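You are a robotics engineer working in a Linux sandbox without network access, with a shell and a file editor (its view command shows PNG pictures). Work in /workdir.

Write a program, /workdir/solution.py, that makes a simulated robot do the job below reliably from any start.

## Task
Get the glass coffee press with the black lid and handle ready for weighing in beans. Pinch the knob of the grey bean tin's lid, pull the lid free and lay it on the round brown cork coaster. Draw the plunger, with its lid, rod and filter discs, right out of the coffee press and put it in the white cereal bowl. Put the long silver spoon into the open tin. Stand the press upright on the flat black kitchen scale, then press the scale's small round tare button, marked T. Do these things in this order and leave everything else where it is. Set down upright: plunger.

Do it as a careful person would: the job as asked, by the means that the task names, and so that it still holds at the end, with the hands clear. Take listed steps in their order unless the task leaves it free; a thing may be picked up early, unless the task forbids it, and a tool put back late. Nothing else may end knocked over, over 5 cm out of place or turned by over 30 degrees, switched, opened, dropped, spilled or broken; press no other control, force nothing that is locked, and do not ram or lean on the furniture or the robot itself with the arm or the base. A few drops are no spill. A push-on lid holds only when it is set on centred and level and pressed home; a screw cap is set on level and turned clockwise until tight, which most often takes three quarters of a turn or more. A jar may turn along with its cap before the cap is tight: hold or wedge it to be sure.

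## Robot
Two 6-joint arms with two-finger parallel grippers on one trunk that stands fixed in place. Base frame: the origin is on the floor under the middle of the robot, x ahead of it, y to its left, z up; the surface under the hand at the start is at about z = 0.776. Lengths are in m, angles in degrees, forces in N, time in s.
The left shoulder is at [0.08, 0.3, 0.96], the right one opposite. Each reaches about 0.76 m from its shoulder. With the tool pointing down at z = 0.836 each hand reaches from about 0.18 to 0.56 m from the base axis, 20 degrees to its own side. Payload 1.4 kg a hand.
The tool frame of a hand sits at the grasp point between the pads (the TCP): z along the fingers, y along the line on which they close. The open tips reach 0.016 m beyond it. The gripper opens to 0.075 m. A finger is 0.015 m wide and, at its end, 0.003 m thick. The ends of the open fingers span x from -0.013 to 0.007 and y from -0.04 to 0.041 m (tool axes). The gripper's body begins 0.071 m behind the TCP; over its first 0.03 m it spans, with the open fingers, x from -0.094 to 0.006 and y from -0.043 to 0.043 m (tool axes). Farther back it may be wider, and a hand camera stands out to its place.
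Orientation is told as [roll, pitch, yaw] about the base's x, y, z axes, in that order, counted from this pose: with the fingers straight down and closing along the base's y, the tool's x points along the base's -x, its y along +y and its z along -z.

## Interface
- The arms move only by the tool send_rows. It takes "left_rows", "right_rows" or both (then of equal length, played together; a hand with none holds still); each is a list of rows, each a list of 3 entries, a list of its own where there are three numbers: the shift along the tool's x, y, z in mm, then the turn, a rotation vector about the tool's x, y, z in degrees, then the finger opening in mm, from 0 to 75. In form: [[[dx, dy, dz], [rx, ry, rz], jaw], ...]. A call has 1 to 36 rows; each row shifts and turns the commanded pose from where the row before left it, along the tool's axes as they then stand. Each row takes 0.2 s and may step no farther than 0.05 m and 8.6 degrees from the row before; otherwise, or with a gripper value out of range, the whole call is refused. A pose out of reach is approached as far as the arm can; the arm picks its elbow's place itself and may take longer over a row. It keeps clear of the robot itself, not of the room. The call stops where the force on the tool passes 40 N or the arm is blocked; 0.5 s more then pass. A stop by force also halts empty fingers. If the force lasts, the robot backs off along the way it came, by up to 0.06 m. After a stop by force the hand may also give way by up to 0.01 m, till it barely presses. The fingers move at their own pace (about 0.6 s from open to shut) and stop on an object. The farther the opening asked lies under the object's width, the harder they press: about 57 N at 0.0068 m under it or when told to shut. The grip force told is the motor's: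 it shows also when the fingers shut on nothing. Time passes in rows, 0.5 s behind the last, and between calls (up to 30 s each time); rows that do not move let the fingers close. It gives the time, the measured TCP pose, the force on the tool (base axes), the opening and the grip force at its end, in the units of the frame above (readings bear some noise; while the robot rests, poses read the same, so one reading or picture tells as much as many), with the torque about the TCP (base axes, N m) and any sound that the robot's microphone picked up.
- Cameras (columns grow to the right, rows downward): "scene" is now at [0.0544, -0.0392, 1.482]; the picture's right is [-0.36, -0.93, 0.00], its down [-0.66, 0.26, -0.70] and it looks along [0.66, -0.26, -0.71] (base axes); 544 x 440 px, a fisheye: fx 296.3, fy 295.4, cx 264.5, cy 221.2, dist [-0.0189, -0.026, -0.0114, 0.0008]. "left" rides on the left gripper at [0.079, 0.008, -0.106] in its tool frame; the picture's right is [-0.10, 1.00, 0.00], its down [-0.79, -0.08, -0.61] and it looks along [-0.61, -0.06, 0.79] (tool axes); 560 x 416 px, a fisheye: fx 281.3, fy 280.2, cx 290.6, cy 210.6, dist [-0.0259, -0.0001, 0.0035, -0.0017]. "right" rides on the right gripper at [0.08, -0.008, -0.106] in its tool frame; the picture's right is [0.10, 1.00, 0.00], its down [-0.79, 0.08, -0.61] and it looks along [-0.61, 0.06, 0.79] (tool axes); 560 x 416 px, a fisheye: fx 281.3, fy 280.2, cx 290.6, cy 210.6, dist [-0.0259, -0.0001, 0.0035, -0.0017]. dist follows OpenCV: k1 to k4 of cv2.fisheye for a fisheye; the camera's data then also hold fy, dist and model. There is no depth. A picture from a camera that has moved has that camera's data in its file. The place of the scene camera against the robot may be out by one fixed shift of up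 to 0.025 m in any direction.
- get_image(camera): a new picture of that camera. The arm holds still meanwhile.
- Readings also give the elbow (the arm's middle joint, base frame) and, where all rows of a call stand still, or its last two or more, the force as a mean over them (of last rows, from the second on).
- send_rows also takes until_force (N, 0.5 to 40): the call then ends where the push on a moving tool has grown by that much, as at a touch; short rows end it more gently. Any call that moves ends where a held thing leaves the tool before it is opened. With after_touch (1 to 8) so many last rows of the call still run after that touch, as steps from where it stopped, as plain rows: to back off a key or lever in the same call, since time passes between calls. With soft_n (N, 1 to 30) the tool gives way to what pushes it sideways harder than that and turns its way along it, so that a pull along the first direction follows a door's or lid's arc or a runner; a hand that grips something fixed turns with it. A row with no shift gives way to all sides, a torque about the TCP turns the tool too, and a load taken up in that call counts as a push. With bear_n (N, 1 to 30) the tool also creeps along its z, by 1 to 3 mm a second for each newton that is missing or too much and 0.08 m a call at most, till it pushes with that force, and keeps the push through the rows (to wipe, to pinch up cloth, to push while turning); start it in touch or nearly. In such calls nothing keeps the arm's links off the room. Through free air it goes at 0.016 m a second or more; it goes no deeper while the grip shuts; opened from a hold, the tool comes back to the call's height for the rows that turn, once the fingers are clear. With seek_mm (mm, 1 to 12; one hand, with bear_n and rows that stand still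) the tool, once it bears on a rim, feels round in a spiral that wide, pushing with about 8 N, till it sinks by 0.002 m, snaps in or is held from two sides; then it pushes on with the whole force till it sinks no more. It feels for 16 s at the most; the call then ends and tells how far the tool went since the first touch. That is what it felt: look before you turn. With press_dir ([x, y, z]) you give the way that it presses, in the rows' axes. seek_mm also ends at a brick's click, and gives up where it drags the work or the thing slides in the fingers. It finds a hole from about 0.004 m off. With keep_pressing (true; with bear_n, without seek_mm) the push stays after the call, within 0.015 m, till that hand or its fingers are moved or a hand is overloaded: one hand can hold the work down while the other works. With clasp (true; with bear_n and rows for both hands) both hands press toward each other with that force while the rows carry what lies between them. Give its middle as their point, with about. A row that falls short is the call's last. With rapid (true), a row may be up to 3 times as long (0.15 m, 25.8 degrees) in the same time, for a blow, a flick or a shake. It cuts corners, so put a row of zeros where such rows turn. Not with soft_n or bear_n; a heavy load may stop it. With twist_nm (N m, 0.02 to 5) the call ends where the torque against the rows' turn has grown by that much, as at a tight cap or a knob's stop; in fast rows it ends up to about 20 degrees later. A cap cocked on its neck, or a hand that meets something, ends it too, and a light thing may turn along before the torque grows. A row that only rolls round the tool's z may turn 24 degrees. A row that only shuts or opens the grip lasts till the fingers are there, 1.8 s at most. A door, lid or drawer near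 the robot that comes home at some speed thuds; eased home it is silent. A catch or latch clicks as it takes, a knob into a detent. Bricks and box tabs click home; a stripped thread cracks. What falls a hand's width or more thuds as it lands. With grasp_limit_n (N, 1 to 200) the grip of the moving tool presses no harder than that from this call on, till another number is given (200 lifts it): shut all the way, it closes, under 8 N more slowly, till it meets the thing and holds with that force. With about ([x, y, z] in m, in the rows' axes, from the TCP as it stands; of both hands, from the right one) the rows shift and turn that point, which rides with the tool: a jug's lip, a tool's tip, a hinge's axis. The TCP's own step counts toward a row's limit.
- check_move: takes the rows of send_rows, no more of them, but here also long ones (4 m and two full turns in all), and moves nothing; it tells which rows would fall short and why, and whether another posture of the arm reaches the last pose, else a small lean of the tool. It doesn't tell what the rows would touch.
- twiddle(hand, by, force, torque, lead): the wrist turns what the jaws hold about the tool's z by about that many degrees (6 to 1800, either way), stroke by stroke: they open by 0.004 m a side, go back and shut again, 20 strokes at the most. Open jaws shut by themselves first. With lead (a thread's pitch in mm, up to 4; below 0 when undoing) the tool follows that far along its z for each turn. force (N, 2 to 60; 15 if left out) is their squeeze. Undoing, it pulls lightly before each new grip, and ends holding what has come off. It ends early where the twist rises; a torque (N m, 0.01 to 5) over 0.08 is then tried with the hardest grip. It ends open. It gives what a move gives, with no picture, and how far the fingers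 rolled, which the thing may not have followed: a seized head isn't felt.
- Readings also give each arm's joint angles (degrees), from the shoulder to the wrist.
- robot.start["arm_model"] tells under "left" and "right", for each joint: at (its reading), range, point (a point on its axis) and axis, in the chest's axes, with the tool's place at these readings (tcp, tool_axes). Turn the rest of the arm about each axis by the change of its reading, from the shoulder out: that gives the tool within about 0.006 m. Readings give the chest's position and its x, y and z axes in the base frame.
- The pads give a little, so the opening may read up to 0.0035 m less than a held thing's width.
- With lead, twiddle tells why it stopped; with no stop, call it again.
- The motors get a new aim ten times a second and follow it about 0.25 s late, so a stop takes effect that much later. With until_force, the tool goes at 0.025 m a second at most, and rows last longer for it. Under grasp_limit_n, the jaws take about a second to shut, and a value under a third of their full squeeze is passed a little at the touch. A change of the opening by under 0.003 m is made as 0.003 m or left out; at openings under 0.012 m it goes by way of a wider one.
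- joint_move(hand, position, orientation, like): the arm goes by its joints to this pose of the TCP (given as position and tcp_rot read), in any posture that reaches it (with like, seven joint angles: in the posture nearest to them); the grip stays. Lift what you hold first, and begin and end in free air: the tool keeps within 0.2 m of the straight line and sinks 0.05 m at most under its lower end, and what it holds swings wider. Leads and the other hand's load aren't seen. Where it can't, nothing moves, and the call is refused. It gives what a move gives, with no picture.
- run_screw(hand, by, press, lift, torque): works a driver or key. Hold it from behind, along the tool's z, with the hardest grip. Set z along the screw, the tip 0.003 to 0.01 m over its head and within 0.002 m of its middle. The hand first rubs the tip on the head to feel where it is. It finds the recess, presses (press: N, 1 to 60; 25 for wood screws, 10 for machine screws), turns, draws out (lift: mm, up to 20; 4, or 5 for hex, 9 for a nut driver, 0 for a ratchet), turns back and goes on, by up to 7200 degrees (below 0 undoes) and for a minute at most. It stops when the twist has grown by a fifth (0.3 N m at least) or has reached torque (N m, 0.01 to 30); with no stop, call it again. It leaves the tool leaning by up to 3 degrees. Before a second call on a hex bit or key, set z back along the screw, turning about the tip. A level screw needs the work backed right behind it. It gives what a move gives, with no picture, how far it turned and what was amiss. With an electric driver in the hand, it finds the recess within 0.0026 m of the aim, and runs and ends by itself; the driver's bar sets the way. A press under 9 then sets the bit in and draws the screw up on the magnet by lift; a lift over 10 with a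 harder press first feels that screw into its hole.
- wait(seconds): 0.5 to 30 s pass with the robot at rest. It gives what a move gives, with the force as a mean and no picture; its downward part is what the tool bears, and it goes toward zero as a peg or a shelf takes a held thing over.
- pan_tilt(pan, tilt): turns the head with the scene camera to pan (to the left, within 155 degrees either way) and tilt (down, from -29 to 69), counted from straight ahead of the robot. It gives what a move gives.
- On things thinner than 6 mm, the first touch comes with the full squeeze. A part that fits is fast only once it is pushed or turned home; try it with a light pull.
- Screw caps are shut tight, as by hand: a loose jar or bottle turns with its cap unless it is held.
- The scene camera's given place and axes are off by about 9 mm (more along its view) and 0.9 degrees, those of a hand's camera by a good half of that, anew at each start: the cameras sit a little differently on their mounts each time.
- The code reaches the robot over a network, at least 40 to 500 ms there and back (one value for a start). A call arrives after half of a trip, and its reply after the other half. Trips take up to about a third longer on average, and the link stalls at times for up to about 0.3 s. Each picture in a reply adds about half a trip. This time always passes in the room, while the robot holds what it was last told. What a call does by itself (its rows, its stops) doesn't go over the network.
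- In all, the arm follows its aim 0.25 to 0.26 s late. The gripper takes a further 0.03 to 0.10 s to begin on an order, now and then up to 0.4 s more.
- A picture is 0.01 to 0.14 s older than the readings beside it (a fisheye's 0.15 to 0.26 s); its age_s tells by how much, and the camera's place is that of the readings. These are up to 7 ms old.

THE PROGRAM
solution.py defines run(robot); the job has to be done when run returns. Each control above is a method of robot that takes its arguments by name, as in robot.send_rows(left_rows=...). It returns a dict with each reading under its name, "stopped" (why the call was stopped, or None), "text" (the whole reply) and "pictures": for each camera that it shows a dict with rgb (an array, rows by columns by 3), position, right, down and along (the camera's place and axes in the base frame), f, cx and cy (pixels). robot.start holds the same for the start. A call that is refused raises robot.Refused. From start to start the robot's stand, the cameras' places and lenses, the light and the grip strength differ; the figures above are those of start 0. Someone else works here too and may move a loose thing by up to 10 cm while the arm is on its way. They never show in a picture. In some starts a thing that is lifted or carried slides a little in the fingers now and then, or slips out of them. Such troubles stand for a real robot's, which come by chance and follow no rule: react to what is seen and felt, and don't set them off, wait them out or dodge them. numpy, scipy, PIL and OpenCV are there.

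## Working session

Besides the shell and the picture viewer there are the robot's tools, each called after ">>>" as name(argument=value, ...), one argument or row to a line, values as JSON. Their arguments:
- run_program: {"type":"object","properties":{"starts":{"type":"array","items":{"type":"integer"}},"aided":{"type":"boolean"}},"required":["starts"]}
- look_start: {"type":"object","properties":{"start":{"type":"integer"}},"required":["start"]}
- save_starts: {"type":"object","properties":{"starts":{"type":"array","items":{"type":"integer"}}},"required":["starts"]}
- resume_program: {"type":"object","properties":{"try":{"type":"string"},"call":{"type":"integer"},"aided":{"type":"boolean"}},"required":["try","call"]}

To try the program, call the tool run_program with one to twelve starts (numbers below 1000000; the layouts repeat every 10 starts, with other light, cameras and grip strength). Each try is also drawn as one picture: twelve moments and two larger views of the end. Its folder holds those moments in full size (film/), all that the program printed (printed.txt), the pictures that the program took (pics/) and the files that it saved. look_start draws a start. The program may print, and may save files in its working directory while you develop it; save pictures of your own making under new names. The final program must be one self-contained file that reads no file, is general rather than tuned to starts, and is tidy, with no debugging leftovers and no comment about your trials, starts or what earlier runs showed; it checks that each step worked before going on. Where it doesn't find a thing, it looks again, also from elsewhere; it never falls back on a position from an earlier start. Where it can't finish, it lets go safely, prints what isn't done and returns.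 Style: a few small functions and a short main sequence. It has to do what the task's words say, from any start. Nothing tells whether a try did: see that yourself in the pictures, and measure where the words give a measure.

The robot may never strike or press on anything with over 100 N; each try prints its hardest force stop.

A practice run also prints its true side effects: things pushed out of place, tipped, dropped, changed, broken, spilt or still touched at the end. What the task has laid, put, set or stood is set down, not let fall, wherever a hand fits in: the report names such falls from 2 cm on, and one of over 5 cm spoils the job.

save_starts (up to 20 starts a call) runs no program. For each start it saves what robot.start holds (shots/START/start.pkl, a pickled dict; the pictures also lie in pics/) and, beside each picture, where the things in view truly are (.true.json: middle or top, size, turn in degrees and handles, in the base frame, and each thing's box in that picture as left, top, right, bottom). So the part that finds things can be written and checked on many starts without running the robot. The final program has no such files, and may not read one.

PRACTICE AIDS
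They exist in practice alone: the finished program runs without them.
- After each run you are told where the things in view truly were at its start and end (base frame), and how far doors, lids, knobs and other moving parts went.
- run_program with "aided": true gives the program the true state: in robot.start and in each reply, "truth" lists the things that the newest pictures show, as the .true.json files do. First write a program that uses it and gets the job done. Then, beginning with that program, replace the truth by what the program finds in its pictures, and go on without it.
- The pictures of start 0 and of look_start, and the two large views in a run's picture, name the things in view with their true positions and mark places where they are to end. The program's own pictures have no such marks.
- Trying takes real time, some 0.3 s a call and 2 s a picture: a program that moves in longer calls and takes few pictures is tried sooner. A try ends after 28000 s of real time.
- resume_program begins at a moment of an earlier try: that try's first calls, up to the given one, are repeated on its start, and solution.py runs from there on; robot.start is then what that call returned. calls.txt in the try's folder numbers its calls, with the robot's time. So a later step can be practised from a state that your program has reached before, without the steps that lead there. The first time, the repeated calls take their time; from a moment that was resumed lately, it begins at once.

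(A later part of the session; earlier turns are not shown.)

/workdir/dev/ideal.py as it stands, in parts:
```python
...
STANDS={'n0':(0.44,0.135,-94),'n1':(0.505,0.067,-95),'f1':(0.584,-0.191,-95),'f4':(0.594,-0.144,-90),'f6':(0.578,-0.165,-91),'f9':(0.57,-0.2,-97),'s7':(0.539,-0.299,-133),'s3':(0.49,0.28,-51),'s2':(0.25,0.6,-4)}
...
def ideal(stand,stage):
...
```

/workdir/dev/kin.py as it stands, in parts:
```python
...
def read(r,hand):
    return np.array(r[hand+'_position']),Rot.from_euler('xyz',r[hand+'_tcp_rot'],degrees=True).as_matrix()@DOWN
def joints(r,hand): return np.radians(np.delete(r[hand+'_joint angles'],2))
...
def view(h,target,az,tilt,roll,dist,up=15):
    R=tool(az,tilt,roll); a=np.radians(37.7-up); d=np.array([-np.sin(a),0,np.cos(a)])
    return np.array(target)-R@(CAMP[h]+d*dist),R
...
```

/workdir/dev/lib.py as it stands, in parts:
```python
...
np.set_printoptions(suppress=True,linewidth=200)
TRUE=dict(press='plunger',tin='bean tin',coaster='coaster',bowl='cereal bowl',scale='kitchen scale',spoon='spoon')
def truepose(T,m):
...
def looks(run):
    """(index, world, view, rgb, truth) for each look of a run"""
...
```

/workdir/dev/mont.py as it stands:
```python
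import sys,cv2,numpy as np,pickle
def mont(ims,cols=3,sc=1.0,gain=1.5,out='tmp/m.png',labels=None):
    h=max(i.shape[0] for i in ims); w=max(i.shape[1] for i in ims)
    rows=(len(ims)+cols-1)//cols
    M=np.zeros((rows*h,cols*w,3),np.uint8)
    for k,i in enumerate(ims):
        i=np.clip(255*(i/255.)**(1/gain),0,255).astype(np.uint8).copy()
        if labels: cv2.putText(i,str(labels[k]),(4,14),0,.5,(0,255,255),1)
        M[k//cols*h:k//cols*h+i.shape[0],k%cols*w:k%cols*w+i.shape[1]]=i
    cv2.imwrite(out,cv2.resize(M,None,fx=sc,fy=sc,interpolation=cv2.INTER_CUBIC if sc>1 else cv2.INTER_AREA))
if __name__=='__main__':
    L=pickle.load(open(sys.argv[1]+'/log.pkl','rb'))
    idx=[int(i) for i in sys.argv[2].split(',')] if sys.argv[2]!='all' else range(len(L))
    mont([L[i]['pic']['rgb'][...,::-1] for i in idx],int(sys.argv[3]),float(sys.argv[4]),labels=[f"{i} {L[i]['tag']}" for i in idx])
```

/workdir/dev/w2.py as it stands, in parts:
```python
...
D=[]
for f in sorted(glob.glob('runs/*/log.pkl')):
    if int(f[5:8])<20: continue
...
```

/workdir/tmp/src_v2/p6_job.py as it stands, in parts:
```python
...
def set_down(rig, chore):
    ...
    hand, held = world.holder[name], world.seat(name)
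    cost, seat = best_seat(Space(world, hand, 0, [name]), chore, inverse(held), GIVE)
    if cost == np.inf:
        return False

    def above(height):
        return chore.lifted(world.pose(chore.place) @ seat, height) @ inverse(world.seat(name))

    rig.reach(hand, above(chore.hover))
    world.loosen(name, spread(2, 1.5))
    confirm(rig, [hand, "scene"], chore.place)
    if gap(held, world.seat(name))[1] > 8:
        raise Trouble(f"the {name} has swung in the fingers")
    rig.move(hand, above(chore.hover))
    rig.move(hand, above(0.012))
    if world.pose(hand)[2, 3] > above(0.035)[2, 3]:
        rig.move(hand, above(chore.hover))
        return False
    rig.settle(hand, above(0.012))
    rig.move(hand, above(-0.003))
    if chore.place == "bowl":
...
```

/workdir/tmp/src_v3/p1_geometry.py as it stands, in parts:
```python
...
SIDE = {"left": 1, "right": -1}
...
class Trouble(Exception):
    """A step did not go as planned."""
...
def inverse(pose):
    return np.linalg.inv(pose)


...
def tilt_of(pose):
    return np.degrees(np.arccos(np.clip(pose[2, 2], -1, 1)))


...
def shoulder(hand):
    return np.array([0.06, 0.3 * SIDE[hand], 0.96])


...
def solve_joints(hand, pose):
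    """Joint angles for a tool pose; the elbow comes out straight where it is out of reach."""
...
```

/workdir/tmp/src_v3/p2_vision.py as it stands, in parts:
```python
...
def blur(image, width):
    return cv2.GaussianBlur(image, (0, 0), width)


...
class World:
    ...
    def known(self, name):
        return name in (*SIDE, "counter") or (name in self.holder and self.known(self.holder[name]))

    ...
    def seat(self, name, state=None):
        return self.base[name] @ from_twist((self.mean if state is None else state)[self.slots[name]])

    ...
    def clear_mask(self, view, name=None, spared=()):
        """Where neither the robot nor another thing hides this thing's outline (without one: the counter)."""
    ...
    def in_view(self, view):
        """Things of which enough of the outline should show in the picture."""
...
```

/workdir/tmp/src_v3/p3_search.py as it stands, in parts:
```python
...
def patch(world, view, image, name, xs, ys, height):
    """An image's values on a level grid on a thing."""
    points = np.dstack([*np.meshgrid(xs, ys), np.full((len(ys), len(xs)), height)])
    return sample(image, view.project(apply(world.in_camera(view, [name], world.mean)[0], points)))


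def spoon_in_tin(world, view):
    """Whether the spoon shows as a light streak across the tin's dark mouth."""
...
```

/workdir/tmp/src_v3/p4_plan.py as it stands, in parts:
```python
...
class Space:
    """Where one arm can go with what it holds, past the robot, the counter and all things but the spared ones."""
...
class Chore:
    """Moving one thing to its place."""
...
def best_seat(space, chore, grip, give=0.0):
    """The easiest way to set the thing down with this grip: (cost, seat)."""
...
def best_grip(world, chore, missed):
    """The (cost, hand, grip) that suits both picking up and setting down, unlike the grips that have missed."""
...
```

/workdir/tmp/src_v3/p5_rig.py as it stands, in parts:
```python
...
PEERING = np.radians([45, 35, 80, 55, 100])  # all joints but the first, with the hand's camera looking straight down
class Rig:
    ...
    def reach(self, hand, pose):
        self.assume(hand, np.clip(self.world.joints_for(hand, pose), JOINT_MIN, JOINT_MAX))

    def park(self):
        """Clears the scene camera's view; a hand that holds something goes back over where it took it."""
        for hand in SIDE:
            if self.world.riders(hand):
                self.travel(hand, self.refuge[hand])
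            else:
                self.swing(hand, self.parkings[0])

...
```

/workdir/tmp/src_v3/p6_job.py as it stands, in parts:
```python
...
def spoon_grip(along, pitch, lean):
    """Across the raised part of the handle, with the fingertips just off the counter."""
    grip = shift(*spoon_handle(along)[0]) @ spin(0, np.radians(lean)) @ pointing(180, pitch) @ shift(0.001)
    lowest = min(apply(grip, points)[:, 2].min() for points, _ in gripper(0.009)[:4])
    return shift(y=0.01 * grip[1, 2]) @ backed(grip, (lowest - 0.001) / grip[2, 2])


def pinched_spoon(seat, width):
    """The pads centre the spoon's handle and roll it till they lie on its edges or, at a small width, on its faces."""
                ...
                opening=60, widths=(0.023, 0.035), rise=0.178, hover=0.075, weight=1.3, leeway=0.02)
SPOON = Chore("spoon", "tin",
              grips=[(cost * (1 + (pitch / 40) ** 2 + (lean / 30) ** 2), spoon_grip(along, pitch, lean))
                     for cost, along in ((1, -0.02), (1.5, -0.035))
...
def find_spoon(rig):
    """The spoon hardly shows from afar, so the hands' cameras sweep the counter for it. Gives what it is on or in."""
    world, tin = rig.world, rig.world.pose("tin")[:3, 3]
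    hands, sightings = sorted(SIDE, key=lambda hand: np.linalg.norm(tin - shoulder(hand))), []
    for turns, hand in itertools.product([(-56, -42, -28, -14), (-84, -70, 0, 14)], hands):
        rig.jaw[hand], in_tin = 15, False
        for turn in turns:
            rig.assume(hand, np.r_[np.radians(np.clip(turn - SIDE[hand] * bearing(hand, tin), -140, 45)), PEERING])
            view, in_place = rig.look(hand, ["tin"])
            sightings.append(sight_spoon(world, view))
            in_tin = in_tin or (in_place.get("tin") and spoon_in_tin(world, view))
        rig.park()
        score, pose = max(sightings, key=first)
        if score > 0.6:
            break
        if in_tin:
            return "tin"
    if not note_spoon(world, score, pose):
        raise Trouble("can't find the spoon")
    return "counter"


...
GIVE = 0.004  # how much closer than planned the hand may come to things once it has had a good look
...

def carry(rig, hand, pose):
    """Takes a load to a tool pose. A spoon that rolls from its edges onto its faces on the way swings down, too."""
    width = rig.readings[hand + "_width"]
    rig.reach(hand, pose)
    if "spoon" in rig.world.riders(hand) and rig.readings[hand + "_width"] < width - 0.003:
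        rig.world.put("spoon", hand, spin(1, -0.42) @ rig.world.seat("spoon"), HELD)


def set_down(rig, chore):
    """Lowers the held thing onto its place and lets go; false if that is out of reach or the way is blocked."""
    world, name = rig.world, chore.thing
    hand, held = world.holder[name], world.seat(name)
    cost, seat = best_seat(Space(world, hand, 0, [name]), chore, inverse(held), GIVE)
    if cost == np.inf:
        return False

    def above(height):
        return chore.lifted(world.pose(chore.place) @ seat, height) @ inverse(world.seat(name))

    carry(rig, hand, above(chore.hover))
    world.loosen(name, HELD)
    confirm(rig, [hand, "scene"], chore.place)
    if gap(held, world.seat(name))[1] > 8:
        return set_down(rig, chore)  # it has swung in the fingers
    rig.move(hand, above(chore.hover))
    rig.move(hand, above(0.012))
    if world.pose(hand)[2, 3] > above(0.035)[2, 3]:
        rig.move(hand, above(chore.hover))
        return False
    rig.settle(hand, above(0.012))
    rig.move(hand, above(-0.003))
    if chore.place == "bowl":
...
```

View /workdir/tmp/m.png

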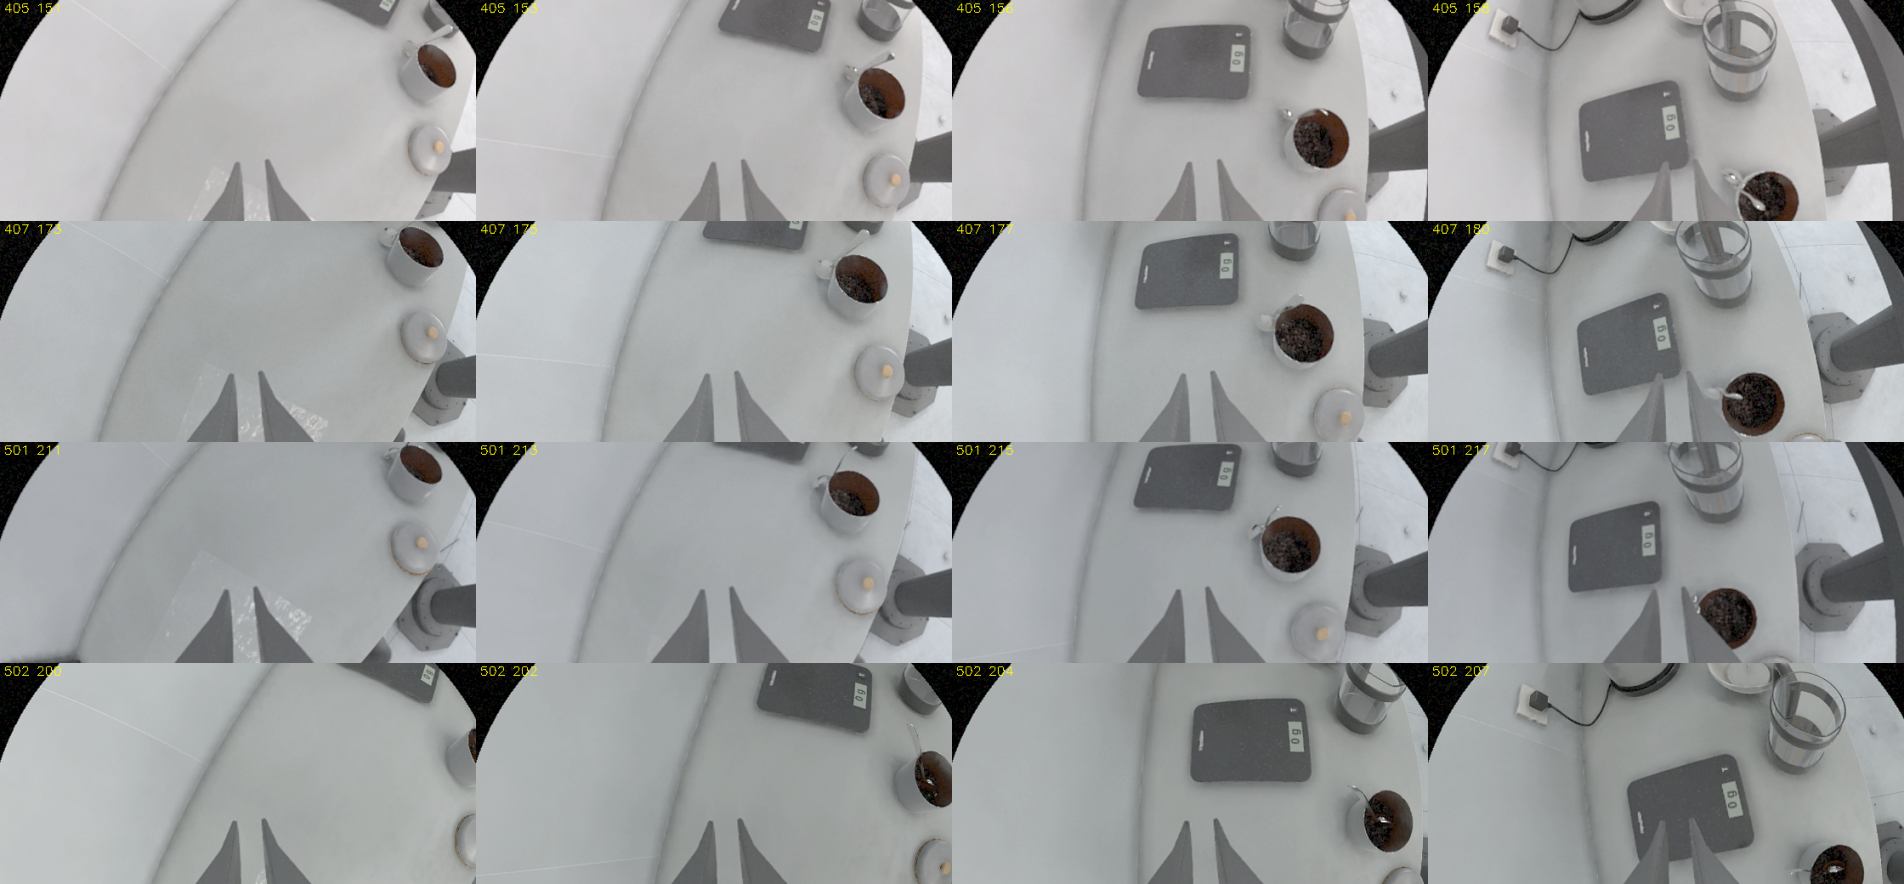

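```bash
cd /workdir && cat > dev/w5.py <<'E'
from lib import *
def streak(world,view):
    ticks = np.linspace(-0.04, 0.04, 41)
    mouth = np.hypot(*np.meshgrid(ticks, ticks)) < 0.037
    light, clear = (patch(world, view, image, "tin", ticks, ticks, 0.09) for image in (view.maps[..., 0], world.clear_mask(view, "tin", ["spoon"])))
    s = cv2.morphologyEx(blur(light, 1), cv2.MORPH_TOPHAT, np.ones((11, 11))) * clear
    return np.percentile(s[mouth], 98), clear[mouth].mean()
empty=[]
for f in sorted(glob.glob('runs/*/log.pkl')):
    if not 27<int(f[5:8])<60: continue
    o=[]
    for n,w,v,rgb,t in looks(f[:-8]):
        if not w.known('tin') or w.holder.get('lid')!='coaster' or 'spoon' not in t or w.holder.get('spoon') in SIDE or w.holder.get('press')!='counter': continue
        sweep=v.camera in SIDE and abs(w.joints[v.camera][1:]-PEERING).max()<.1
        if not sweep and (v.camera in SIDE or w.holder.get('spoon')!='tin'): continue
        if 'tin' not in w.in_view(v): continue
        s,c=streak(w,v)
        if t['spoon']['centre'][2]>t['bean tin']['centre'][2]: o.append('%s%.2f%s'%(v.camera[0],s,'' if c>.9 else '(%.1f)'%c))
        else: empty.append(s)
    if len(o)>1: print('%-14s'%f[5:-8],*o)
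print('empty',len(empty),np.round(np.percentile(empty,[50,90,99,100]),2))
E
OMP_NUM_THREADS=1 python3 dev/w5.py | cut -c1-170
```

```text
028_start200   s1.28 s1.28
028_start201   s1.10 s1.13
028_start202   s0.90 s0.89
028_start203   s1.36 s1.38
028_start204   s1.46 s1.46
028_start205   s1.24 s1.24
028_start206   s0.84 s0.84 s0.83 s0.87 s0.85 s0.78 s0.98 s0.93 s0.86 s0.78 s0.76 s0.96 s1.08 s1.02 s0.62 s0.61 s0.60 s0.80 s0.90 s0.90 s0.95 s0.92 s0.89 s0.80 s0.80 s0.78
028_start207   s1.14 s1.16
028_start208   s0.71 s0.72
028_start209   s0.85 s0.84
028_start210   s0.64 s0.63
028_start211   s1.24 s1.25 s1.27
030_start206   s1.32 s1.32
030_start212   s1.05 s1.04
030_start213   s1.41 s1.40 s1.42
030_start214   s1.09 s1.11
030_start215   s0.96 s0.93
030_start216   s1.01 s1.05
030_start217   s1.28 s1.29
030_start218   s1.42 s1.41
030_start219   s1.00 s1.01
030_start220   s1.02 s1.02
030_start221   s1.50 s1.47
031_start215   s0.67 s0.67
031_start222   s0.93 s0.92
031_start34    s0.47 s0.51
031_start45    s0.74 s0.73
031_start5     s0.64 s0.65
031_start84    s0.54 s0.56
033_start11    s0.46 s0.46
033_start223   s1.35 s1.36 s1.36 s1.37 s1.36 s1.36 s1.35 s1.35 s1.36
033_start224   s1.40 s1.42
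033_start54    s0.41 s0.42
033_start66    s0.54 s0.54
033_start9     s0.80 s0.81
033_start94    s0.57 s0.60
033_start95    s0.63 s0.64
035_start225   s0.86 s0.84
035_start226   s1.28 s1.28
035_start227   s1.24 s1.24
035_start228   s1.33 s1.35
035_start94    s0.78 s0.78
035_start95    s0.24 r0.92(0.5) r0.89 r0.99 r1.04(0.5) s0.23
036_start223   s1.52 s1.51 s1.45
037_start226   s1.14 s1.15
040_start11    s0.42 r0.95(0.4) r1.13 r1.09 r1.25(0.7) s0.43 s0.45
040_start226   s1.01 s1.01 s0.99 s1.12
040_start227   s1.32 s1.33 s1.33
040_start229   s0.83 s0.84 s0.74
040_start230   s0.30 r0.63(0.3) r1.03 r1.19 r1.31(0.7) s0.20 s0.27
040_start95    s0.76 s0.76 s1.17
041_start231   s0.47 r0.91(0.4) r1.11 r1.20 r1.38(0.8) s0.48
041_start232   s1.04 s1.04
041_start233   s1.32 s1.30 s1.30
041_start234   s1.30 s1.29
041_start235   s0.87 s0.87
041_start236   s1.27 s1.26
043_start306   s0.62 s0.64
049_start103   s0.56 s0.55 s0.40
049_start1083  s0.42 l0.62 l1.01 l0.93 l0.63 s0.38 s0.39 s0.66
049_start27    s0.69 s0.67
049_start307   s0.90 s0.91
050_start1025  s0.62 s0.65
050_start1034  s0.70 s0.73
050_start1059  s0.62 s0.63
050_start1081  s0.49 s0.49
051_start1007  s0.77 s0.76
051_start103   s1.48 s1.48 s1.42
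051_start1055  s0.63 s0.63
051_start1076  s0.60 s0.59
051_start1091  s0.35 r0.90(0.3) r1.08 r1.18 r1.15(0.7) s0.36
051_start306   s0.51 s0.52
052_start1055  s0.54 s0.52
052_start1065  s0.55 s0.57
052_start1085  s0.43 r0.78(0.2) r1.18 r1.20 r1.19(0.5) s0.43
052_start1091  s0.41 r0.99(0.4) r1.06 r1.37 r1.23(0.7) s0.41
empty 679 [0.11 0.18 0.31 0.36]
```

```bash
cd /workdir && python3 - <<'E'
p='src/p6_job.py'; s=open(p).read()
def sub(a,b):
    global s
    assert s.count(a)==1,a
    s=s.replace(a,b)
sub('''SPOON = Chore("spoon", "tin",
              grips=[(cost * (1 + (pitch / 40) ** 2 + (lean / 30) ** 2), spoon_grip(along, pitch, lean))''',
'''# Leaning fingers get the spoon's handle by its flat faces; held by its edges, it may swing down.
SPOON = Chore("spoon", "tin",
              grips=[(cost * (2.4 + (pitch / 40) ** 2 + abs(abs(lean) - 35) / 10), spoon_grip(along, pitch, lean))''')
a=s.index('def carry('); b=s.index('def set_down(')
s=s[:a]+s[b:]
sub('    carry(rig, hand, above(chore.hover))','    rig.reach(hand, above(chore.hover))')
sub('        return set_down(rig, chore)  # it has swung in the fingers','        raise Trouble(f"the {name} has swung in the fingers")')
sub('''    hands, sightings = sorted(SIDE, key=lambda hand: np.linalg.norm(tin - shoulder(hand))), []
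''','''    hands, sightings, in_tin = sorted(SIDE, key=lambda hand: np.linalg.norm(tin - shoulder(hand))), [], []
''')
sub('''        rig.jaw[hand], in_tin = 15, False
''','''        rig.jaw[hand] = 15
''')
sub('''            in_tin = in_tin or (in_place.get("tin") and spoon_in_tin(world, view))
        rig.park()
        score, pose = max(sightings, key=first)
        if score > 0.6:
            break
        if in_tin:
            return "tin"
''','''            if in_place.get("tin"):
                in_tin.append(spoon_in_tin(world, view))
        rig.park()
        if 2 * sum(in_tin) > len(in_tin) > 1:
            return "tin"
        score, pose = max(sightings, key=first)
        if score > 0.6:
            break
''')
open(p,'w').write(s)
E
cat > dev/w6.py <<'E'
from ideal import *
for k in list(STANDS)+[(0.472,0.111,-96),(0.494,0.117,-88),(0.435,0.138,-91),(0.446,0.091,-91)]:
    w=ideal(k,2); c,h,g=best_grip(w,SPOON,[])
    if c==np.inf: print(k,'none'); continue
    o=[]
    for width in (.002,.008):
        held=pinched_spoon(inverse(g),width); cs,seat=best_seat(Space(w,h,0,['spoon']),SPOON,inverse(held),GIVE)
        T=w.pose('tin')@seat@inverse(held)
        o.append('seat %.1f t%.0f toolz %s q %s'%(cs,tilt_of(seat),np.round(T[:3,2],1),np.round(np.degrees(solve_joints(h,T))).astype(int)))
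    print(k,h[0],'%.1f'%c,np.round(g[:3,2],2),'|',' | '.join(o))
E
OMP_NUM_THREADS=1 python3 dev/w6.py; cat dev/mc.py
```

```text
n0 l 3.8 [-0.    0.57 -0.82] | seat 1.1 t75 toolz [ 0.9 -0.3 -0.4] q [ 18  12 145 -45  88  24] | seat 0.4 t59 toolz [ 0.8 -0.3 -0.5] q [ 25  10 135 -25  95   3]
n1 l 3.8 [-0.    0.57 -0.82] | seat 0.8 t64 toolz [ 0.8 -0.6 -0.2] q [ 16  33 129 -60  71  32] | seat 0.4 t59 toolz [ 0.7 -0.5 -0.5] q [ 26  26 113 -18  82  -5]
f1 l 5.9 [ 0.17  0.7  -0.7 ] | seat 0.4 t59 toolz [ 0.8 -0.6 -0.1] q [ 38  64  73 -42  89  40] | seat 1.3 t90 toolz [ 0.9 -0.4 -0.1] q [ 43  60  75 -36 108  34]
f4 l 5.2 [ 0.17  0.56 -0.81] | seat 0.4 t59 toolz [ 0.8 -0.5 -0.1] q [ 35  59  83 -49  92  40] | seat 1.0 t75 toolz [ 0.6 -0.7 -0.4] q [ 42  58  63  -8  82 -33]
f6 l 5.3 [ 0.17  0.56 -0.81] | seat 0.4 t59 toolz [ 0.8 -0.6 -0.1] q [ 38  59  83 -49  94  41] | seat 1.0 t75 toolz [ 0.6 -0.7 -0.4] q [ 45  59  62  -7  83 -32]
f9 l 5.8 [ 0.17  0.7  -0.7 ] | seat 0.4 t59 toolz [ 0.8 -0.7 -0.1] q [ 39  63  74 -42  88  40] | seat 1.3 t90 toolz [ 0.9 -0.5 -0.1] q [ 44  59  77 -37 107  34]
s7 none
s3 l 4.2 [ 0.17  0.56 -0.81] | seat 0.8 t64 toolz [ 0.9  0.  -0.3] q [ -6  15 147 -53  86  36] | seat 0.4 t59 toolz [ 0.8 -0.1 -0.7] q [  2  15 121  -5  87  -3]
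s2 l 3.9 [ 0.17  0.56 -0.81] | seat 1.1 t64 toolz [ 0.8  0.5 -0.3] q [-81  10 151 -44  46  18] | seat 0.4 t59 toolz [ 0.4  0.6 -0.7] q [-58   0 138  -7  88  -1]
(0.472, 0.111, -96) l 3.7 [-0.    0.57 -0.82] | seat 0.9 t64 toolz [ 0.8 -0.6 -0.2] q [ 10  28 139 -64  64  31] | seat 0.4 t59 toolz [ 0.8 -0.3 -0.5] q [ 26  17 126 -22  94   2]
(0.494, 0.117, -88) l 3.8 [-0.    0.57 -0.82] | seat 0.9 t64 toolz [ 0.9 -0.5 -0.2] q [ 11  29 138 -65  73  33] | seat 0.4 t59 toolz [ 0.8 -0.4 -0.5] q [ 22  21 121 -21  84  -3]
(0.435, 0.138, -91) l 3.8 [-0.    0.57 -0.82] | seat 1.1 t75 toolz [ 0.9 -0.3 -0.4] q [ 19  11 147 -46  91  26] | seat 0.4 t59 toolz [ 0.8 -0.2 -0.5] q [ 26   9 137 -25  98   5]
(0.446, 0.091, -91) l 3.8 [-0.    0.57 -0.82] | seat 1.0 t64 toolz [ 0.8 -0.5 -0.2] q [ 17  24 146 -69  75  33] | seat 0.4 t59 toolz [ 0.7 -0.4 -0.5] q [ 28  15 130 -23  87  -2]
import sys; sys.path.insert(0,'/workdir/dev')
import lib
from ideal import *
import collections
class Mock(Rig):
    def __init__(s,w):
        s.world=w; s.aim=dict(w.joints); s.jaw=dict.fromkeys(SIDE,75); s.load=dict.fromkeys(SIDE,(0.,np.zeros(3)))
        s.parkings,s.refuge,s.origin=list(PARKINGS),dict(s.aim),None; s.readings={h+'_width':.02 for h in SIDE}; s.roll=False
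        for h in SIDE: w.joints[h]=s.aim[h]=PARKINGS[0]
    def call(s,c,**a):
        if c=='joint_move': s.world.joints[a['hand']]=np.radians(np.delete(a['like'],2))
    def follow(s,h,path,pace):
        s.world.joints[h]=s.aim[h]=np.clip(path[-1],JOINT_MIN,JOINT_MAX)
        if s.roll and pace==STEADY and 'spoon' in s.world.riders(h): s.readings[h+'_width']=.0018
    def nudge(s,*a): pass
    def play(s,*a,**k): pass
    def set_jaw(s,h,o,sq=200):
        s.jaw[h]=o; s.readings[h+'_width']=max(o/1000,s.w); return s.readings[h+'_width']
    def look(s,c,wanted): return None,{}
lib.confirm=lambda *a:None; lib.scoop=lambda *a:None; lib.stand_plumb=lambda *a:None
RAD=dict(tin=.05,coaster=.05,press=.075,bowl=.076,scale=.12,spoon=.06)
def one(seed):
    rng=np.random.default_rng(seed); s=rng.choice([*range(120),*range(1000,1100)]); T=shot(s)[1]
    if 'bean tin' not in T: return
    t=T['bean tin']; w=ideal((*(t['centre'][:2]+rng.normal(size=2)*.005),t['yaw']),0); w.mean[w.slots['counter']]=t['foot_top_z'][0]
    for h in SIDE: w.mean[w.slots[h+' joints']]=rng.normal(size=6)*np.radians([0.4,0.6,1.2,2.5,2,3])
    rig=Mock(w); rig.roll=rng.random()<.3; notes=[]; mv=rng.integers(8)
    for i,c in enumerate((LID,PLUNGER,SPOON,PRESS,None)):
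        if i==mv and c:
            n=rng.choice([c.place,c.thing if c.thing in RAD else w.holder[c.thing]])
            for _ in range(30):
                a=rng.random()*6.28; P=shift(*rng.uniform(.04,.1)*np.array([np.cos(a),np.sin(a)]))@w.seat(n)
                if all(gap(P,w.seat(o))[0]>RAD[n]+RAD[o]+.01 for o in RAD if o!=n): notes.append('moved %s %s'%(n,np.round((P-w.seat(n))[:2,3],2))); w.put(n,'counter',P,SEATED); break
        missed=[]; ok=False
        for k in range(5):
            try:
                rig.park()
                if c is None:
                    cost,h,(tap,)=best_stroke(w,'scale',TAPS)
                    if cost==np.inf: raise Trouble('tare reach')
                    rig.w=0; touch(rig,h,'scale',tap); lift_off(rig,h); rig.park(); ok=True; break
                rig.w=np.mean(c.widths)
                if not w.known(c.thing): w.put(c.thing,*rig.origin[:2],SEATED); rig.roll=False
                if w.holder[c.thing]==c.place: ok=True; break
                if w.holder[c.thing] not in SIDE: pick_up(rig,c,missed)
                if not set_down(rig,c): notes.append('putback '+c.thing); put_back(rig,c)
            except Trouble as e:
                import traceback
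                fr=[f.name for f in traceback.extract_tb(e.__traceback__)][1:3]
                notes.append('%s: %s %s'%(c.thing if c else 'tare',str(e)[:22],'/'.join(fr)))
                if 'no arm' in str(e): break
        if not ok: notes.append('FAILED'); break
    if any(not n.startswith('moved') for n in notes): print(seed,s,np.round(t['centre'][:2],2),t['yaw'],'roll'*rig.roll,dict(collections.Counter(notes)),flush=True)
if __name__=='__main__':
    for seed in range(int(sys.argv[1]),int(sys.argv[2])): one(seed)
    print('end')
```

```bash
cd /workdir && sed -i 's/rig.w=np.mean(c.widths)$/rig.w=.0018 if c is SPOON and not rig.roll else np.mean(c.widths)/; s/rig.roll=rng.random()<.3/rig.roll=rng.random()<.05/' dev/mc.py && (OMP_NUM_THREADS=1 timeout 500 python3 dev/mc.py 0 45 > tmp/mc1.txt & OMP_NUM_THREADS=1 timeout 500 python3 dev/mc.py 45 90 > tmp/mc2.txt; wait); cat tmp/mc1.txt tmp/mc2.txt | cut -c1-220; cat src/p*.py dev/debug.py > solution.py
```

```text
36 84 [ 0.59 -0.14] -90.0  {'moved bowl [-0.06  0.01]': 1, 'putback press': 1}
end
45 1083 [0.49 0.28] -51.0  {'putback press': 1}
end
```

>>> run_program(
  starts=[501,503,405,407,235,502],
  aided=true,
)

```text
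start 501: the program ran to its end; ended at 369 s after 171 calls; force stops 0; side effects: none; picture: runs/064_start501/film.png
truly, at the start (base frame, m): bean tin middle [0.505, 0.067, 0.821], turned -95.0 degrees; plunger middle [0.487, -0.153, 0.9], turned -95.0 degrees; cereal bowl middle [0.501, -0.335, 0.81], turned -95.0 degrees; spoon middle [0.596, 0.189, 0.785], turned -95.0 degrees; coffee press middle [0.485, -0.179, 0.863], turned -95.0 degrees; kitchen scale pan top [0.73, -0.103, 0.794], turned -95.0 degrees; coaster middle [0.431, 0.193, 0.779], turned -95.0 degrees; lid middle [0.505, 0.067, 0.874], turned -95.0 degrees; kettle switch middle [0.595, -0.495, 0.814], turned to 0.0 degrees (shut 0.0, open 14.0); mug middle [0.48, -0.584, 0.824], turned -155.0 degrees; top cutlery unit drawer middle [0.558, -0.483, 0.657], slid to 0.0 (shut 0.0, open 0.437); kettle middle [0.692, -0.514, 0.89], turned -115.0 degrees; kettle base middle [0.706, -0.486, 0.788], turned -115.0 degrees; kettle lid middle [0.705, -0.489, 0.991], turned to -0.0 degrees (shut 0.0, open 82.0); kitchen scale middle [0.712, -0.102, 0.785], turned -95.0 degrees; clear plastic bag middle [0.65, 0.586, 0.777], its own corners [[0.515, 0.741, 0.779], [0.527, 0.416, 0.778], [0.785, 0.426, 0.779], [0.772, 0.75, 0.778]], 100% lying open
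truly, at the end (base frame, m): bean tin middle [0.506, 0.067, 0.821], turned -96.0 degrees; plunger middle [0.503, -0.335, 0.893], turned -118.0 degrees; cereal bowl middle [0.501, -0.335, 0.81], turned -95.0 degrees; spoon middle [0.533, 0.073, 0.853], turned -158.0 degrees; coffee press middle [0.736, -0.13, 0.881], turned -86.0 degrees; kitchen scale pan top [0.73, -0.103, 0.794], turned -95.0 degrees; kitchen scale tare button middle [0.622, -0.149, 0.796], slid to -0.0 (shut 0.0, open 0.002); mug middle [0.48, -0.584, 0.824], turned -155.0 degrees; mug middle [0.405, -0.766, 0.824], turned -95.0 degrees; kettle switch middle [0.595, -0.495, 0.814], turned to 0.0 degrees (shut 0.0, open 14.0)
truly, parts that move: kettle switch turns from 0 (shut) to 14 (open) degrees: 0 at the start, 0 to 0 on the way, 0 at the end; top cutlery unit drawer slides from 0 (shut) to 437 (open) mm: 0 at the start, 0 to 0 on the way, 0 at the end; kettle lid turns from 0 (shut) to 82 (open) degrees: -0 at the start, -0 to -0 on the way, -0 at the end; second cutlery unit drawer slides from 0 (shut) to 437 (open) mm: 0 at the start, 0 to 0 on the way, 0 at the end; kitchen scale tare button slides from 0 (shut) to 2 (open) mm: -0 at the start, -0 to 2 on the way, -0 at the end

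start 503: the program ran to its end; ended at 157 s after 97 calls; force stops 0; side effects: coffee press lid is still touched; picture: runs/064_start503/film.png
truly, at the start (base frame, m): bean tin middle [0.472, 0.111, 0.826], turned -96.0 degrees; plunger middle [0.451, -0.108, 0.904], turned -96.0 degrees; cereal bowl middle [0.463, -0.29, 0.815], turned -96.0 degrees; spoon middle [0.564, 0.233, 0.789], turned -96.0 degrees; coffee press middle [0.448, -0.135, 0.867], turned -96.0 degrees; kitchen scale pan top [0.694, -0.062, 0.799], turned -96.0 degrees; kitchen scale tare button middle [0.585, -0.106, 0.8], slid to -0.0 (shut 0.0, open 0.002); coaster middle [0.399, 0.239, 0.784], turned -96.0 degrees; lid middle [0.472, 0.111, 0.879], turned -96.0 degrees; kettle switch middle [0.554, -0.452, 0.819], turned to 0.0 degrees (shut 0.0, open 14.0); mug middle [0.438, -0.539, 0.828], turned -156.0 degrees; top cutlery unit drawer middle [0.517, -0.44, 0.661], slid to 0.0 (shut 0.0, open 0.437); kettle middle [0.651, -0.472, 0.894], turned -116.0 degrees; kettle base middle [0.665, -0.444, 0.792], turned -116.0 degrees; kettle lid middle [0.664, -0.447, 0.995], turned to -0.0 degrees (shut 0.0, open 82.0); kitchen scale middle [0.676, -0.06, 0.79], turned -96.0 degrees
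truly, at the end (base frame, m): bean tin middle [0.472, 0.111, 0.826], turned -95.0 degrees; plunger middle [0.479, -0.086, 1.057], turned -93.0 degrees; cereal bowl middle [0.463, -0.29, 0.815], turned -96.0 degrees; spoon middle [0.564, 0.233, 0.789], turned -96.0 degrees; coffee press middle [0.454, -0.131, 0.872], turned -95.0 degrees; kitchen scale pan top [0.694, -0.062, 0.799], turned -96.0 degrees; kitchen scale tare button middle [0.585, -0.106, 0.8], slid to -0.0 (shut 0.0, open 0.002); lid middle [0.401, 0.24, 0.808], turned -74.0 degrees; kitchen scale middle [0.676, -0.06, 0.79], turned -96.0 degrees; coaster middle [0.4, 0.238, 0.784], turned -96.0 degrees; kettle lid middle [0.664, -0.447, 0.995], turned to -0.0 degrees (shut 0.0, open 82.0)
truly, parts that move: kitchen scale tare button slides from 0 (shut) to 2 (open) mm: -0 at the start, -0 to -0 on the way, -0 at the end; kettle switch turns from 0 (shut) to 14 (open) degrees: 0 at the start, 0 to 0 on the way, 0 at the end; top cutlery unit drawer slides from 0 (shut) to 437 (open) mm: 0 at the start, 0 to 0 on the way, 0 at the end; kettle lid turns from 0 (shut) to 82 (open) degrees: -0 at the start, -0 to -0 on the way, -0 at the end; microwave door turns from 0 (shut) to 100 (open) degrees: 0 at the start, 0 to 0 on the way, 0 at the end

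start 405: the program ran to its end; ended at 390 s after 199 calls; force stops 1, the hardest at 40 N; side effects: none; picture: runs/064_start405/film.png
truly, at the start (base frame, m): bean tin middle [0.446, 0.091, 0.82], turned -91.0 degrees; plunger middle [0.441, -0.129, 0.899], turned -91.0 degrees; cereal bowl middle [0.467, -0.309, 0.809], turned -91.0 degrees; spoon middle [0.529, 0.219, 0.784], turned -91.0 degrees; coffee press middle [0.441, -0.155, 0.862], turned -91.0 degrees; kitchen scale pan top [0.681, -0.064, 0.793], turned -91.0 degrees; coaster middle [0.364, 0.213, 0.778], turned -91.0 degrees; lid middle [0.446, 0.091, 0.873], turned -91.0 degrees; kettle switch middle [0.57, -0.464, 0.813], turned to 0.0 degrees (shut 0.0, open 14.0); mug middle [0.462, -0.559, 0.823], turned -151.0 degrees; top cutlery unit drawer middle [0.533, -0.454, 0.656], slid to 0.0 (shut 0.0, open 0.437); kettle middle [0.669, -0.477, 0.889], turned -111.0 degrees; kettle base middle [0.68, -0.447, 0.787], turned -111.0 degrees; kettle lid middle [0.68, -0.451, 0.99], turned to -0.0 degrees (shut 0.0, open 82.0); clear plastic bag middle [0.558, 0.618, 0.776], its own corners [[0.414, 0.765, 0.777], [0.446, 0.442, 0.777], [0.703, 0.467, 0.778], [0.671, 0.79, 0.777]], 100% lying open; kitchen scale middle [0.663, -0.064, 0.784], turned -91.0 degrees
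truly, at the end (base frame, m): bean tin middle [0.445, 0.092, 0.82], turned -91.0 degrees; plunger middle [0.466, -0.309, 0.892], turned -119.0 degrees; cereal bowl middle [0.467, -0.309, 0.809], turned -91.0 degrees; spoon middle [0.468, 0.106, 0.851], turned -140.0 degrees; coffee press middle [0.691, -0.091, 0.88], turned -81.0 degrees; kitchen scale tare button middle [0.576, -0.117, 0.794], slid to -0.0 (shut 0.0, open 0.002); mug middle [0.462, -0.559, 0.823], turned -151.0 degrees; mug middle [0.397, -0.746, 0.823], turned -91.0 degrees; lid middle [0.366, 0.213, 0.803], turned -82.0 degrees; coaster middle [0.364, 0.213, 0.778], turned -91.0 degrees; kettle switch middle [0.57, -0.464, 0.813], turned to 0.0 degrees (shut 0.0, open 14.0); clear plastic bag middle [0.558, 0.618, 0.776], its own corners [[0.414, 0.765, 0.777], [0.446, 0.442, 0.777], [0.703, 0.467, 0.778], [0.671, 0.79, 0.777]], 100% lying open; microwave door middle [0.488, -0.839, 0.916], turned to 0.0 degrees (shut 0.0, open 100.0)
truly, parts that move: kettle switch turns from 0 (shut) to 14 (open) degrees: 0 at the start, 0 to 0 on the way, 0 at the end; top cutlery unit drawer slides from 0 (shut) to 437 (open) mm: 0 at the start, 0 to 0 on the way, 0 at the end; kettle lid turns from 0 (shut) to 82 (open) degrees: -0 at the start, -0 to -0 on the way, -0 at the end; second cutlery unit drawer slides from 0 (shut) to 437 (open) mm: 0 at the start, 0 to 0 on the way, 0 at the end; microwave door turns from 0 (shut) to 100 (open) degrees: 0 at the start, 0 to 0 on the way, 0 at the end; kitchen scale tare button slides from 0 (shut) to 2 (open) mm: -0 at the start, -0 to 2 on the way, -0 at the end

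start 407: the program ran to its end; ended at 395 s after 209 calls; force stops 1, the hardest at 40 N; side effects: none; picture: runs/064_start407/film.png
truly, at the start (base frame, m): bean tin middle [0.494, 0.117, 0.822], turned -88.0 degrees; plunger middle [0.502, -0.103, 0.901], turned -88.0 degrees; cereal bowl middle [0.538, -0.282, 0.811], turned -88.0 degrees; spoon middle [0.57, 0.25, 0.786], turned -88.0 degrees; coffee press middle [0.503, -0.13, 0.864], turned -88.0 degrees; kitchen scale pan top [0.737, -0.025, 0.795], turned -88.0 degrees; kitchen scale tare button middle [0.635, -0.083, 0.797], slid to -0.0 (shut 0.0, open 0.002); coaster middle [0.405, 0.234, 0.78], turned -88.0 degrees; lid middle [0.494, 0.117, 0.875], turned -88.0 degrees; mug middle [0.546, -0.532, 0.825], turned -148.0 degrees; top cutlery unit drawer middle [0.612, -0.423, 0.658], slid to 0.0 (shut 0.0, open 0.437); kettle middle [0.749, -0.437, 0.891], turned -108.0 degrees; kettle base middle [0.759, -0.407, 0.789], turned -108.0 degrees; kettle lid middle [0.758, -0.411, 0.992], turned to -0.0 degrees (shut 0.0, open 82.0); clear plastic bag middle [0.576, 0.649, 0.778], its own corners [[0.423, 0.787, 0.78], [0.474, 0.466, 0.779], [0.729, 0.507, 0.78], [0.678, 0.828, 0.779]], 100% lying open; mug middle [0.493, -0.722, 0.825], turned -88.0 degrees
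truly, at the end (base frame, m): bean tin middle [0.494, 0.116, 0.822], turned -88.0 degrees; plunger middle [0.538, -0.282, 0.894], turned -99.0 degrees; cereal bowl middle [0.538, -0.282, 0.811], turned -88.0 degrees; spoon middle [0.503, 0.142, 0.853], turned -118.0 degrees; coffee press middle [0.739, -0.052, 0.882], turned -78.0 degrees; lid middle [0.407, 0.234, 0.805], turned -68.0 degrees; mug middle [0.493, -0.722, 0.825], turned -88.0 degrees; mug middle [0.546, -0.532, 0.825], turned -148.0 degrees; coaster middle [0.405, 0.234, 0.78], turned -88.0 degrees
truly, parts that move: kitchen scale tare button slides from 0 (shut) to 2 (open) mm: -0 at the start, -0 to 2 on the way, -0 at the end; top cutlery unit drawer slides from 0 (shut) to 437 (open) mm: 0 at the start, 0 to 0 on the way, 0 at the end; kettle lid turns from 0 (shut) to 82 (open) degrees: -0 at the start, -0 to -0 on the way, -0 at the end; second cutlery unit drawer slides from 0 (shut) to 437 (open) mm: 0 at the start, 0 to 0 on the way, 0 at the end; kettle switch turns from 0 (shut) to 14 (open) degrees: 0 at the start, 0 to 0 on the way, 0 at the end

start 235: the program ran to its end; ended at 364 s after 203 calls; force stops 1, the hardest at 42 N; side effects: none; picture: runs/064_start235/film.png
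truly, at the start (base frame, m): bean tin middle [0.446, 0.091, 0.81], turned -91.0 degrees; plunger middle [0.441, -0.129, 0.889], turned -91.0 degrees; cereal bowl middle [0.467, -0.309, 0.799], turned -91.0 degrees; spoon middle [0.529, 0.219, 0.774], turned -91.0 degrees; coffee press middle [0.441, -0.155, 0.852], turned -91.0 degrees; kitchen scale pan top [0.681, -0.064, 0.783], turned -91.0 degrees; coaster middle [0.364, 0.213, 0.768], turned -91.0 degrees; lid middle [0.446, 0.091, 0.863], turned -91.0 degrees; kettle switch middle [0.57, -0.464, 0.803], turned to 0.0 degrees (shut 0.0, open 14.0); mug middle [0.462, -0.559, 0.813], turned -151.0 degrees; top cutlery unit drawer middle [0.533, -0.454, 0.646], slid to 0.0 (shut 0.0, open 0.437); kettle middle [0.669, -0.477, 0.879], turned -111.0 degrees; kettle lid middle [0.68, -0.451, 0.98], turned to -0.0 degrees (shut 0.0, open 82.0); kettle base middle [0.68, -0.447, 0.777], turned -111.0 degrees; kitchen scale middle [0.663, -0.064, 0.774], turned -91.0 degrees; clear plastic bag middle [0.558, 0.618, 0.766], its own corners [[0.414, 0.765, 0.767], [0.446, 0.442, 0.767], [0.703, 0.467, 0.768], [0.671, 0.79, 0.767]], 100% lying open
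truly, at the end (base frame, m): bean tin middle [0.446, 0.091, 0.81], turned -91.0 degrees; plunger middle [0.468, -0.309, 0.882], turned -120.0 degrees; cereal bowl middle [0.467, -0.309, 0.799], turned -91.0 degrees; spoon middle [0.468, 0.109, 0.841], turned -139.0 degrees; coffee press middle [0.691, -0.089, 0.87], turned -81.0 degrees; kitchen scale tare button middle [0.576, -0.117, 0.784], slid to -0.0 (shut 0.0, open 0.002); mug middle [0.462, -0.559, 0.813], turned -151.0 degrees; mug middle [0.397, -0.746, 0.813], turned -91.0 degrees; lid middle [0.364, 0.214, 0.793], turned -81.0 degrees; coaster middle [0.364, 0.213, 0.768], turned -91.0 degrees; kettle switch middle [0.57, -0.464, 0.803], turned to 0.0 degrees (shut 0.0, open 14.0); microwave door middle [0.488, -0.839, 0.906], turned to 0.0 degrees (shut 0.0, open 100.0); clear plastic bag middle [0.558, 0.618, 0.766], its own corners [[0.414, 0.765, 0.767], [0.446, 0.442, 0.767], [0.703, 0.467, 0.768], [0.671, 0.79, 0.767]], 100% lying open
truly, parts that move: kettle switch turns from 0 (shut) to 14 (open) degrees: 0 at the start, 0 to 0 on the way, 0 at the end; top cutlery unit drawer slides from 0 (shut) to 437 (open) mm: 0 at the start, 0 to 0 on the way, 0 at the end; kettle lid turns from 0 (shut) to 82 (open) degrees: -0 at the start, -0 to -0 on the way, -0 at the end; second cutlery unit drawer slides from 0 (shut) to 437 (open) mm: 0 at the start, 0 to 0 on the way, 0 at the end; microwave door turns from 0 (shut) to 100 (open) degrees: 0 at the start, 0 to 0 on the way, 0 at the end; kitchen scale tare button slides from 0 (shut) to 2 (open) mm: -0 at the start, -0 to 2 on the way, -0 at the end

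start 502: the program ran to its end; ended at 459 s after 232 calls; force stops 0; side effects: none; picture: runs/064_start502/film.png
truly, at the start (base frame, m): bean tin middle [0.252, 0.597, 0.827], turned -4.0 degrees; plunger middle [0.471, 0.58, 0.905], turned -4.0 degrees; cereal bowl middle [0.653, 0.597, 0.816], turned -4.0 degrees; spoon middle [0.129, 0.687, 0.791], turned -4.0 degrees; coffee press middle [0.498, 0.578, 0.869], turned -4.0 degrees; kitchen scale pan top [0.42, 0.823, 0.8], turned -4.0 degrees; kitchen scale tare button middle [0.467, 0.715, 0.801], slid to -0.0 (shut 0.0, open 0.002); lid middle [0.252, 0.597, 0.88], turned -4.0 degrees; coaster middle [0.126, 0.522, 0.785], turned -4.0 degrees; kitchen scale middle [0.418, 0.805, 0.791], turned -4.0 degrees
truly, at the end (base frame, m): bean tin middle [0.252, 0.598, 0.827], turned -5.0 degrees; plunger middle [0.654, 0.597, 0.899], turned 7.0 degrees; cereal bowl middle [0.653, 0.597, 0.816], turned -4.0 degrees; coffee press middle [0.446, 0.817, 0.887], turned -15.0 degrees; kitchen scale pan top [0.42, 0.823, 0.8], turned -4.0 degrees; kitchen scale tare button middle [0.467, 0.715, 0.801], slid to -0.0 (shut 0.0, open 0.002); kitchen scale middle [0.418, 0.805, 0.791], turned -4.0 degrees
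truly, parts that move: kitchen scale tare button slides from 0 (shut) to 2 (open) mm: -0 at the start, -0 to 2 on the way, -0 at the end; kettle switch turns from 0 (shut) to 14 (open) degrees: 0 at the start, 0 to 0 on the way, 0 at the end; kettle lid turns from 0 (shut) to 82 (open) degrees: -0 at the start, -0 to -0 on the way, -0 at the end; top cutlery unit drawer slides from 0 (shut) to 437 (open) mm: 0 at the start, 0 to 0 on the way, 0 at the end; second cutlery unit drawer slides from 0 (shut) to 437 (open) mm: 0 at the start, 0 to 0 on the way, 0 at the end
```

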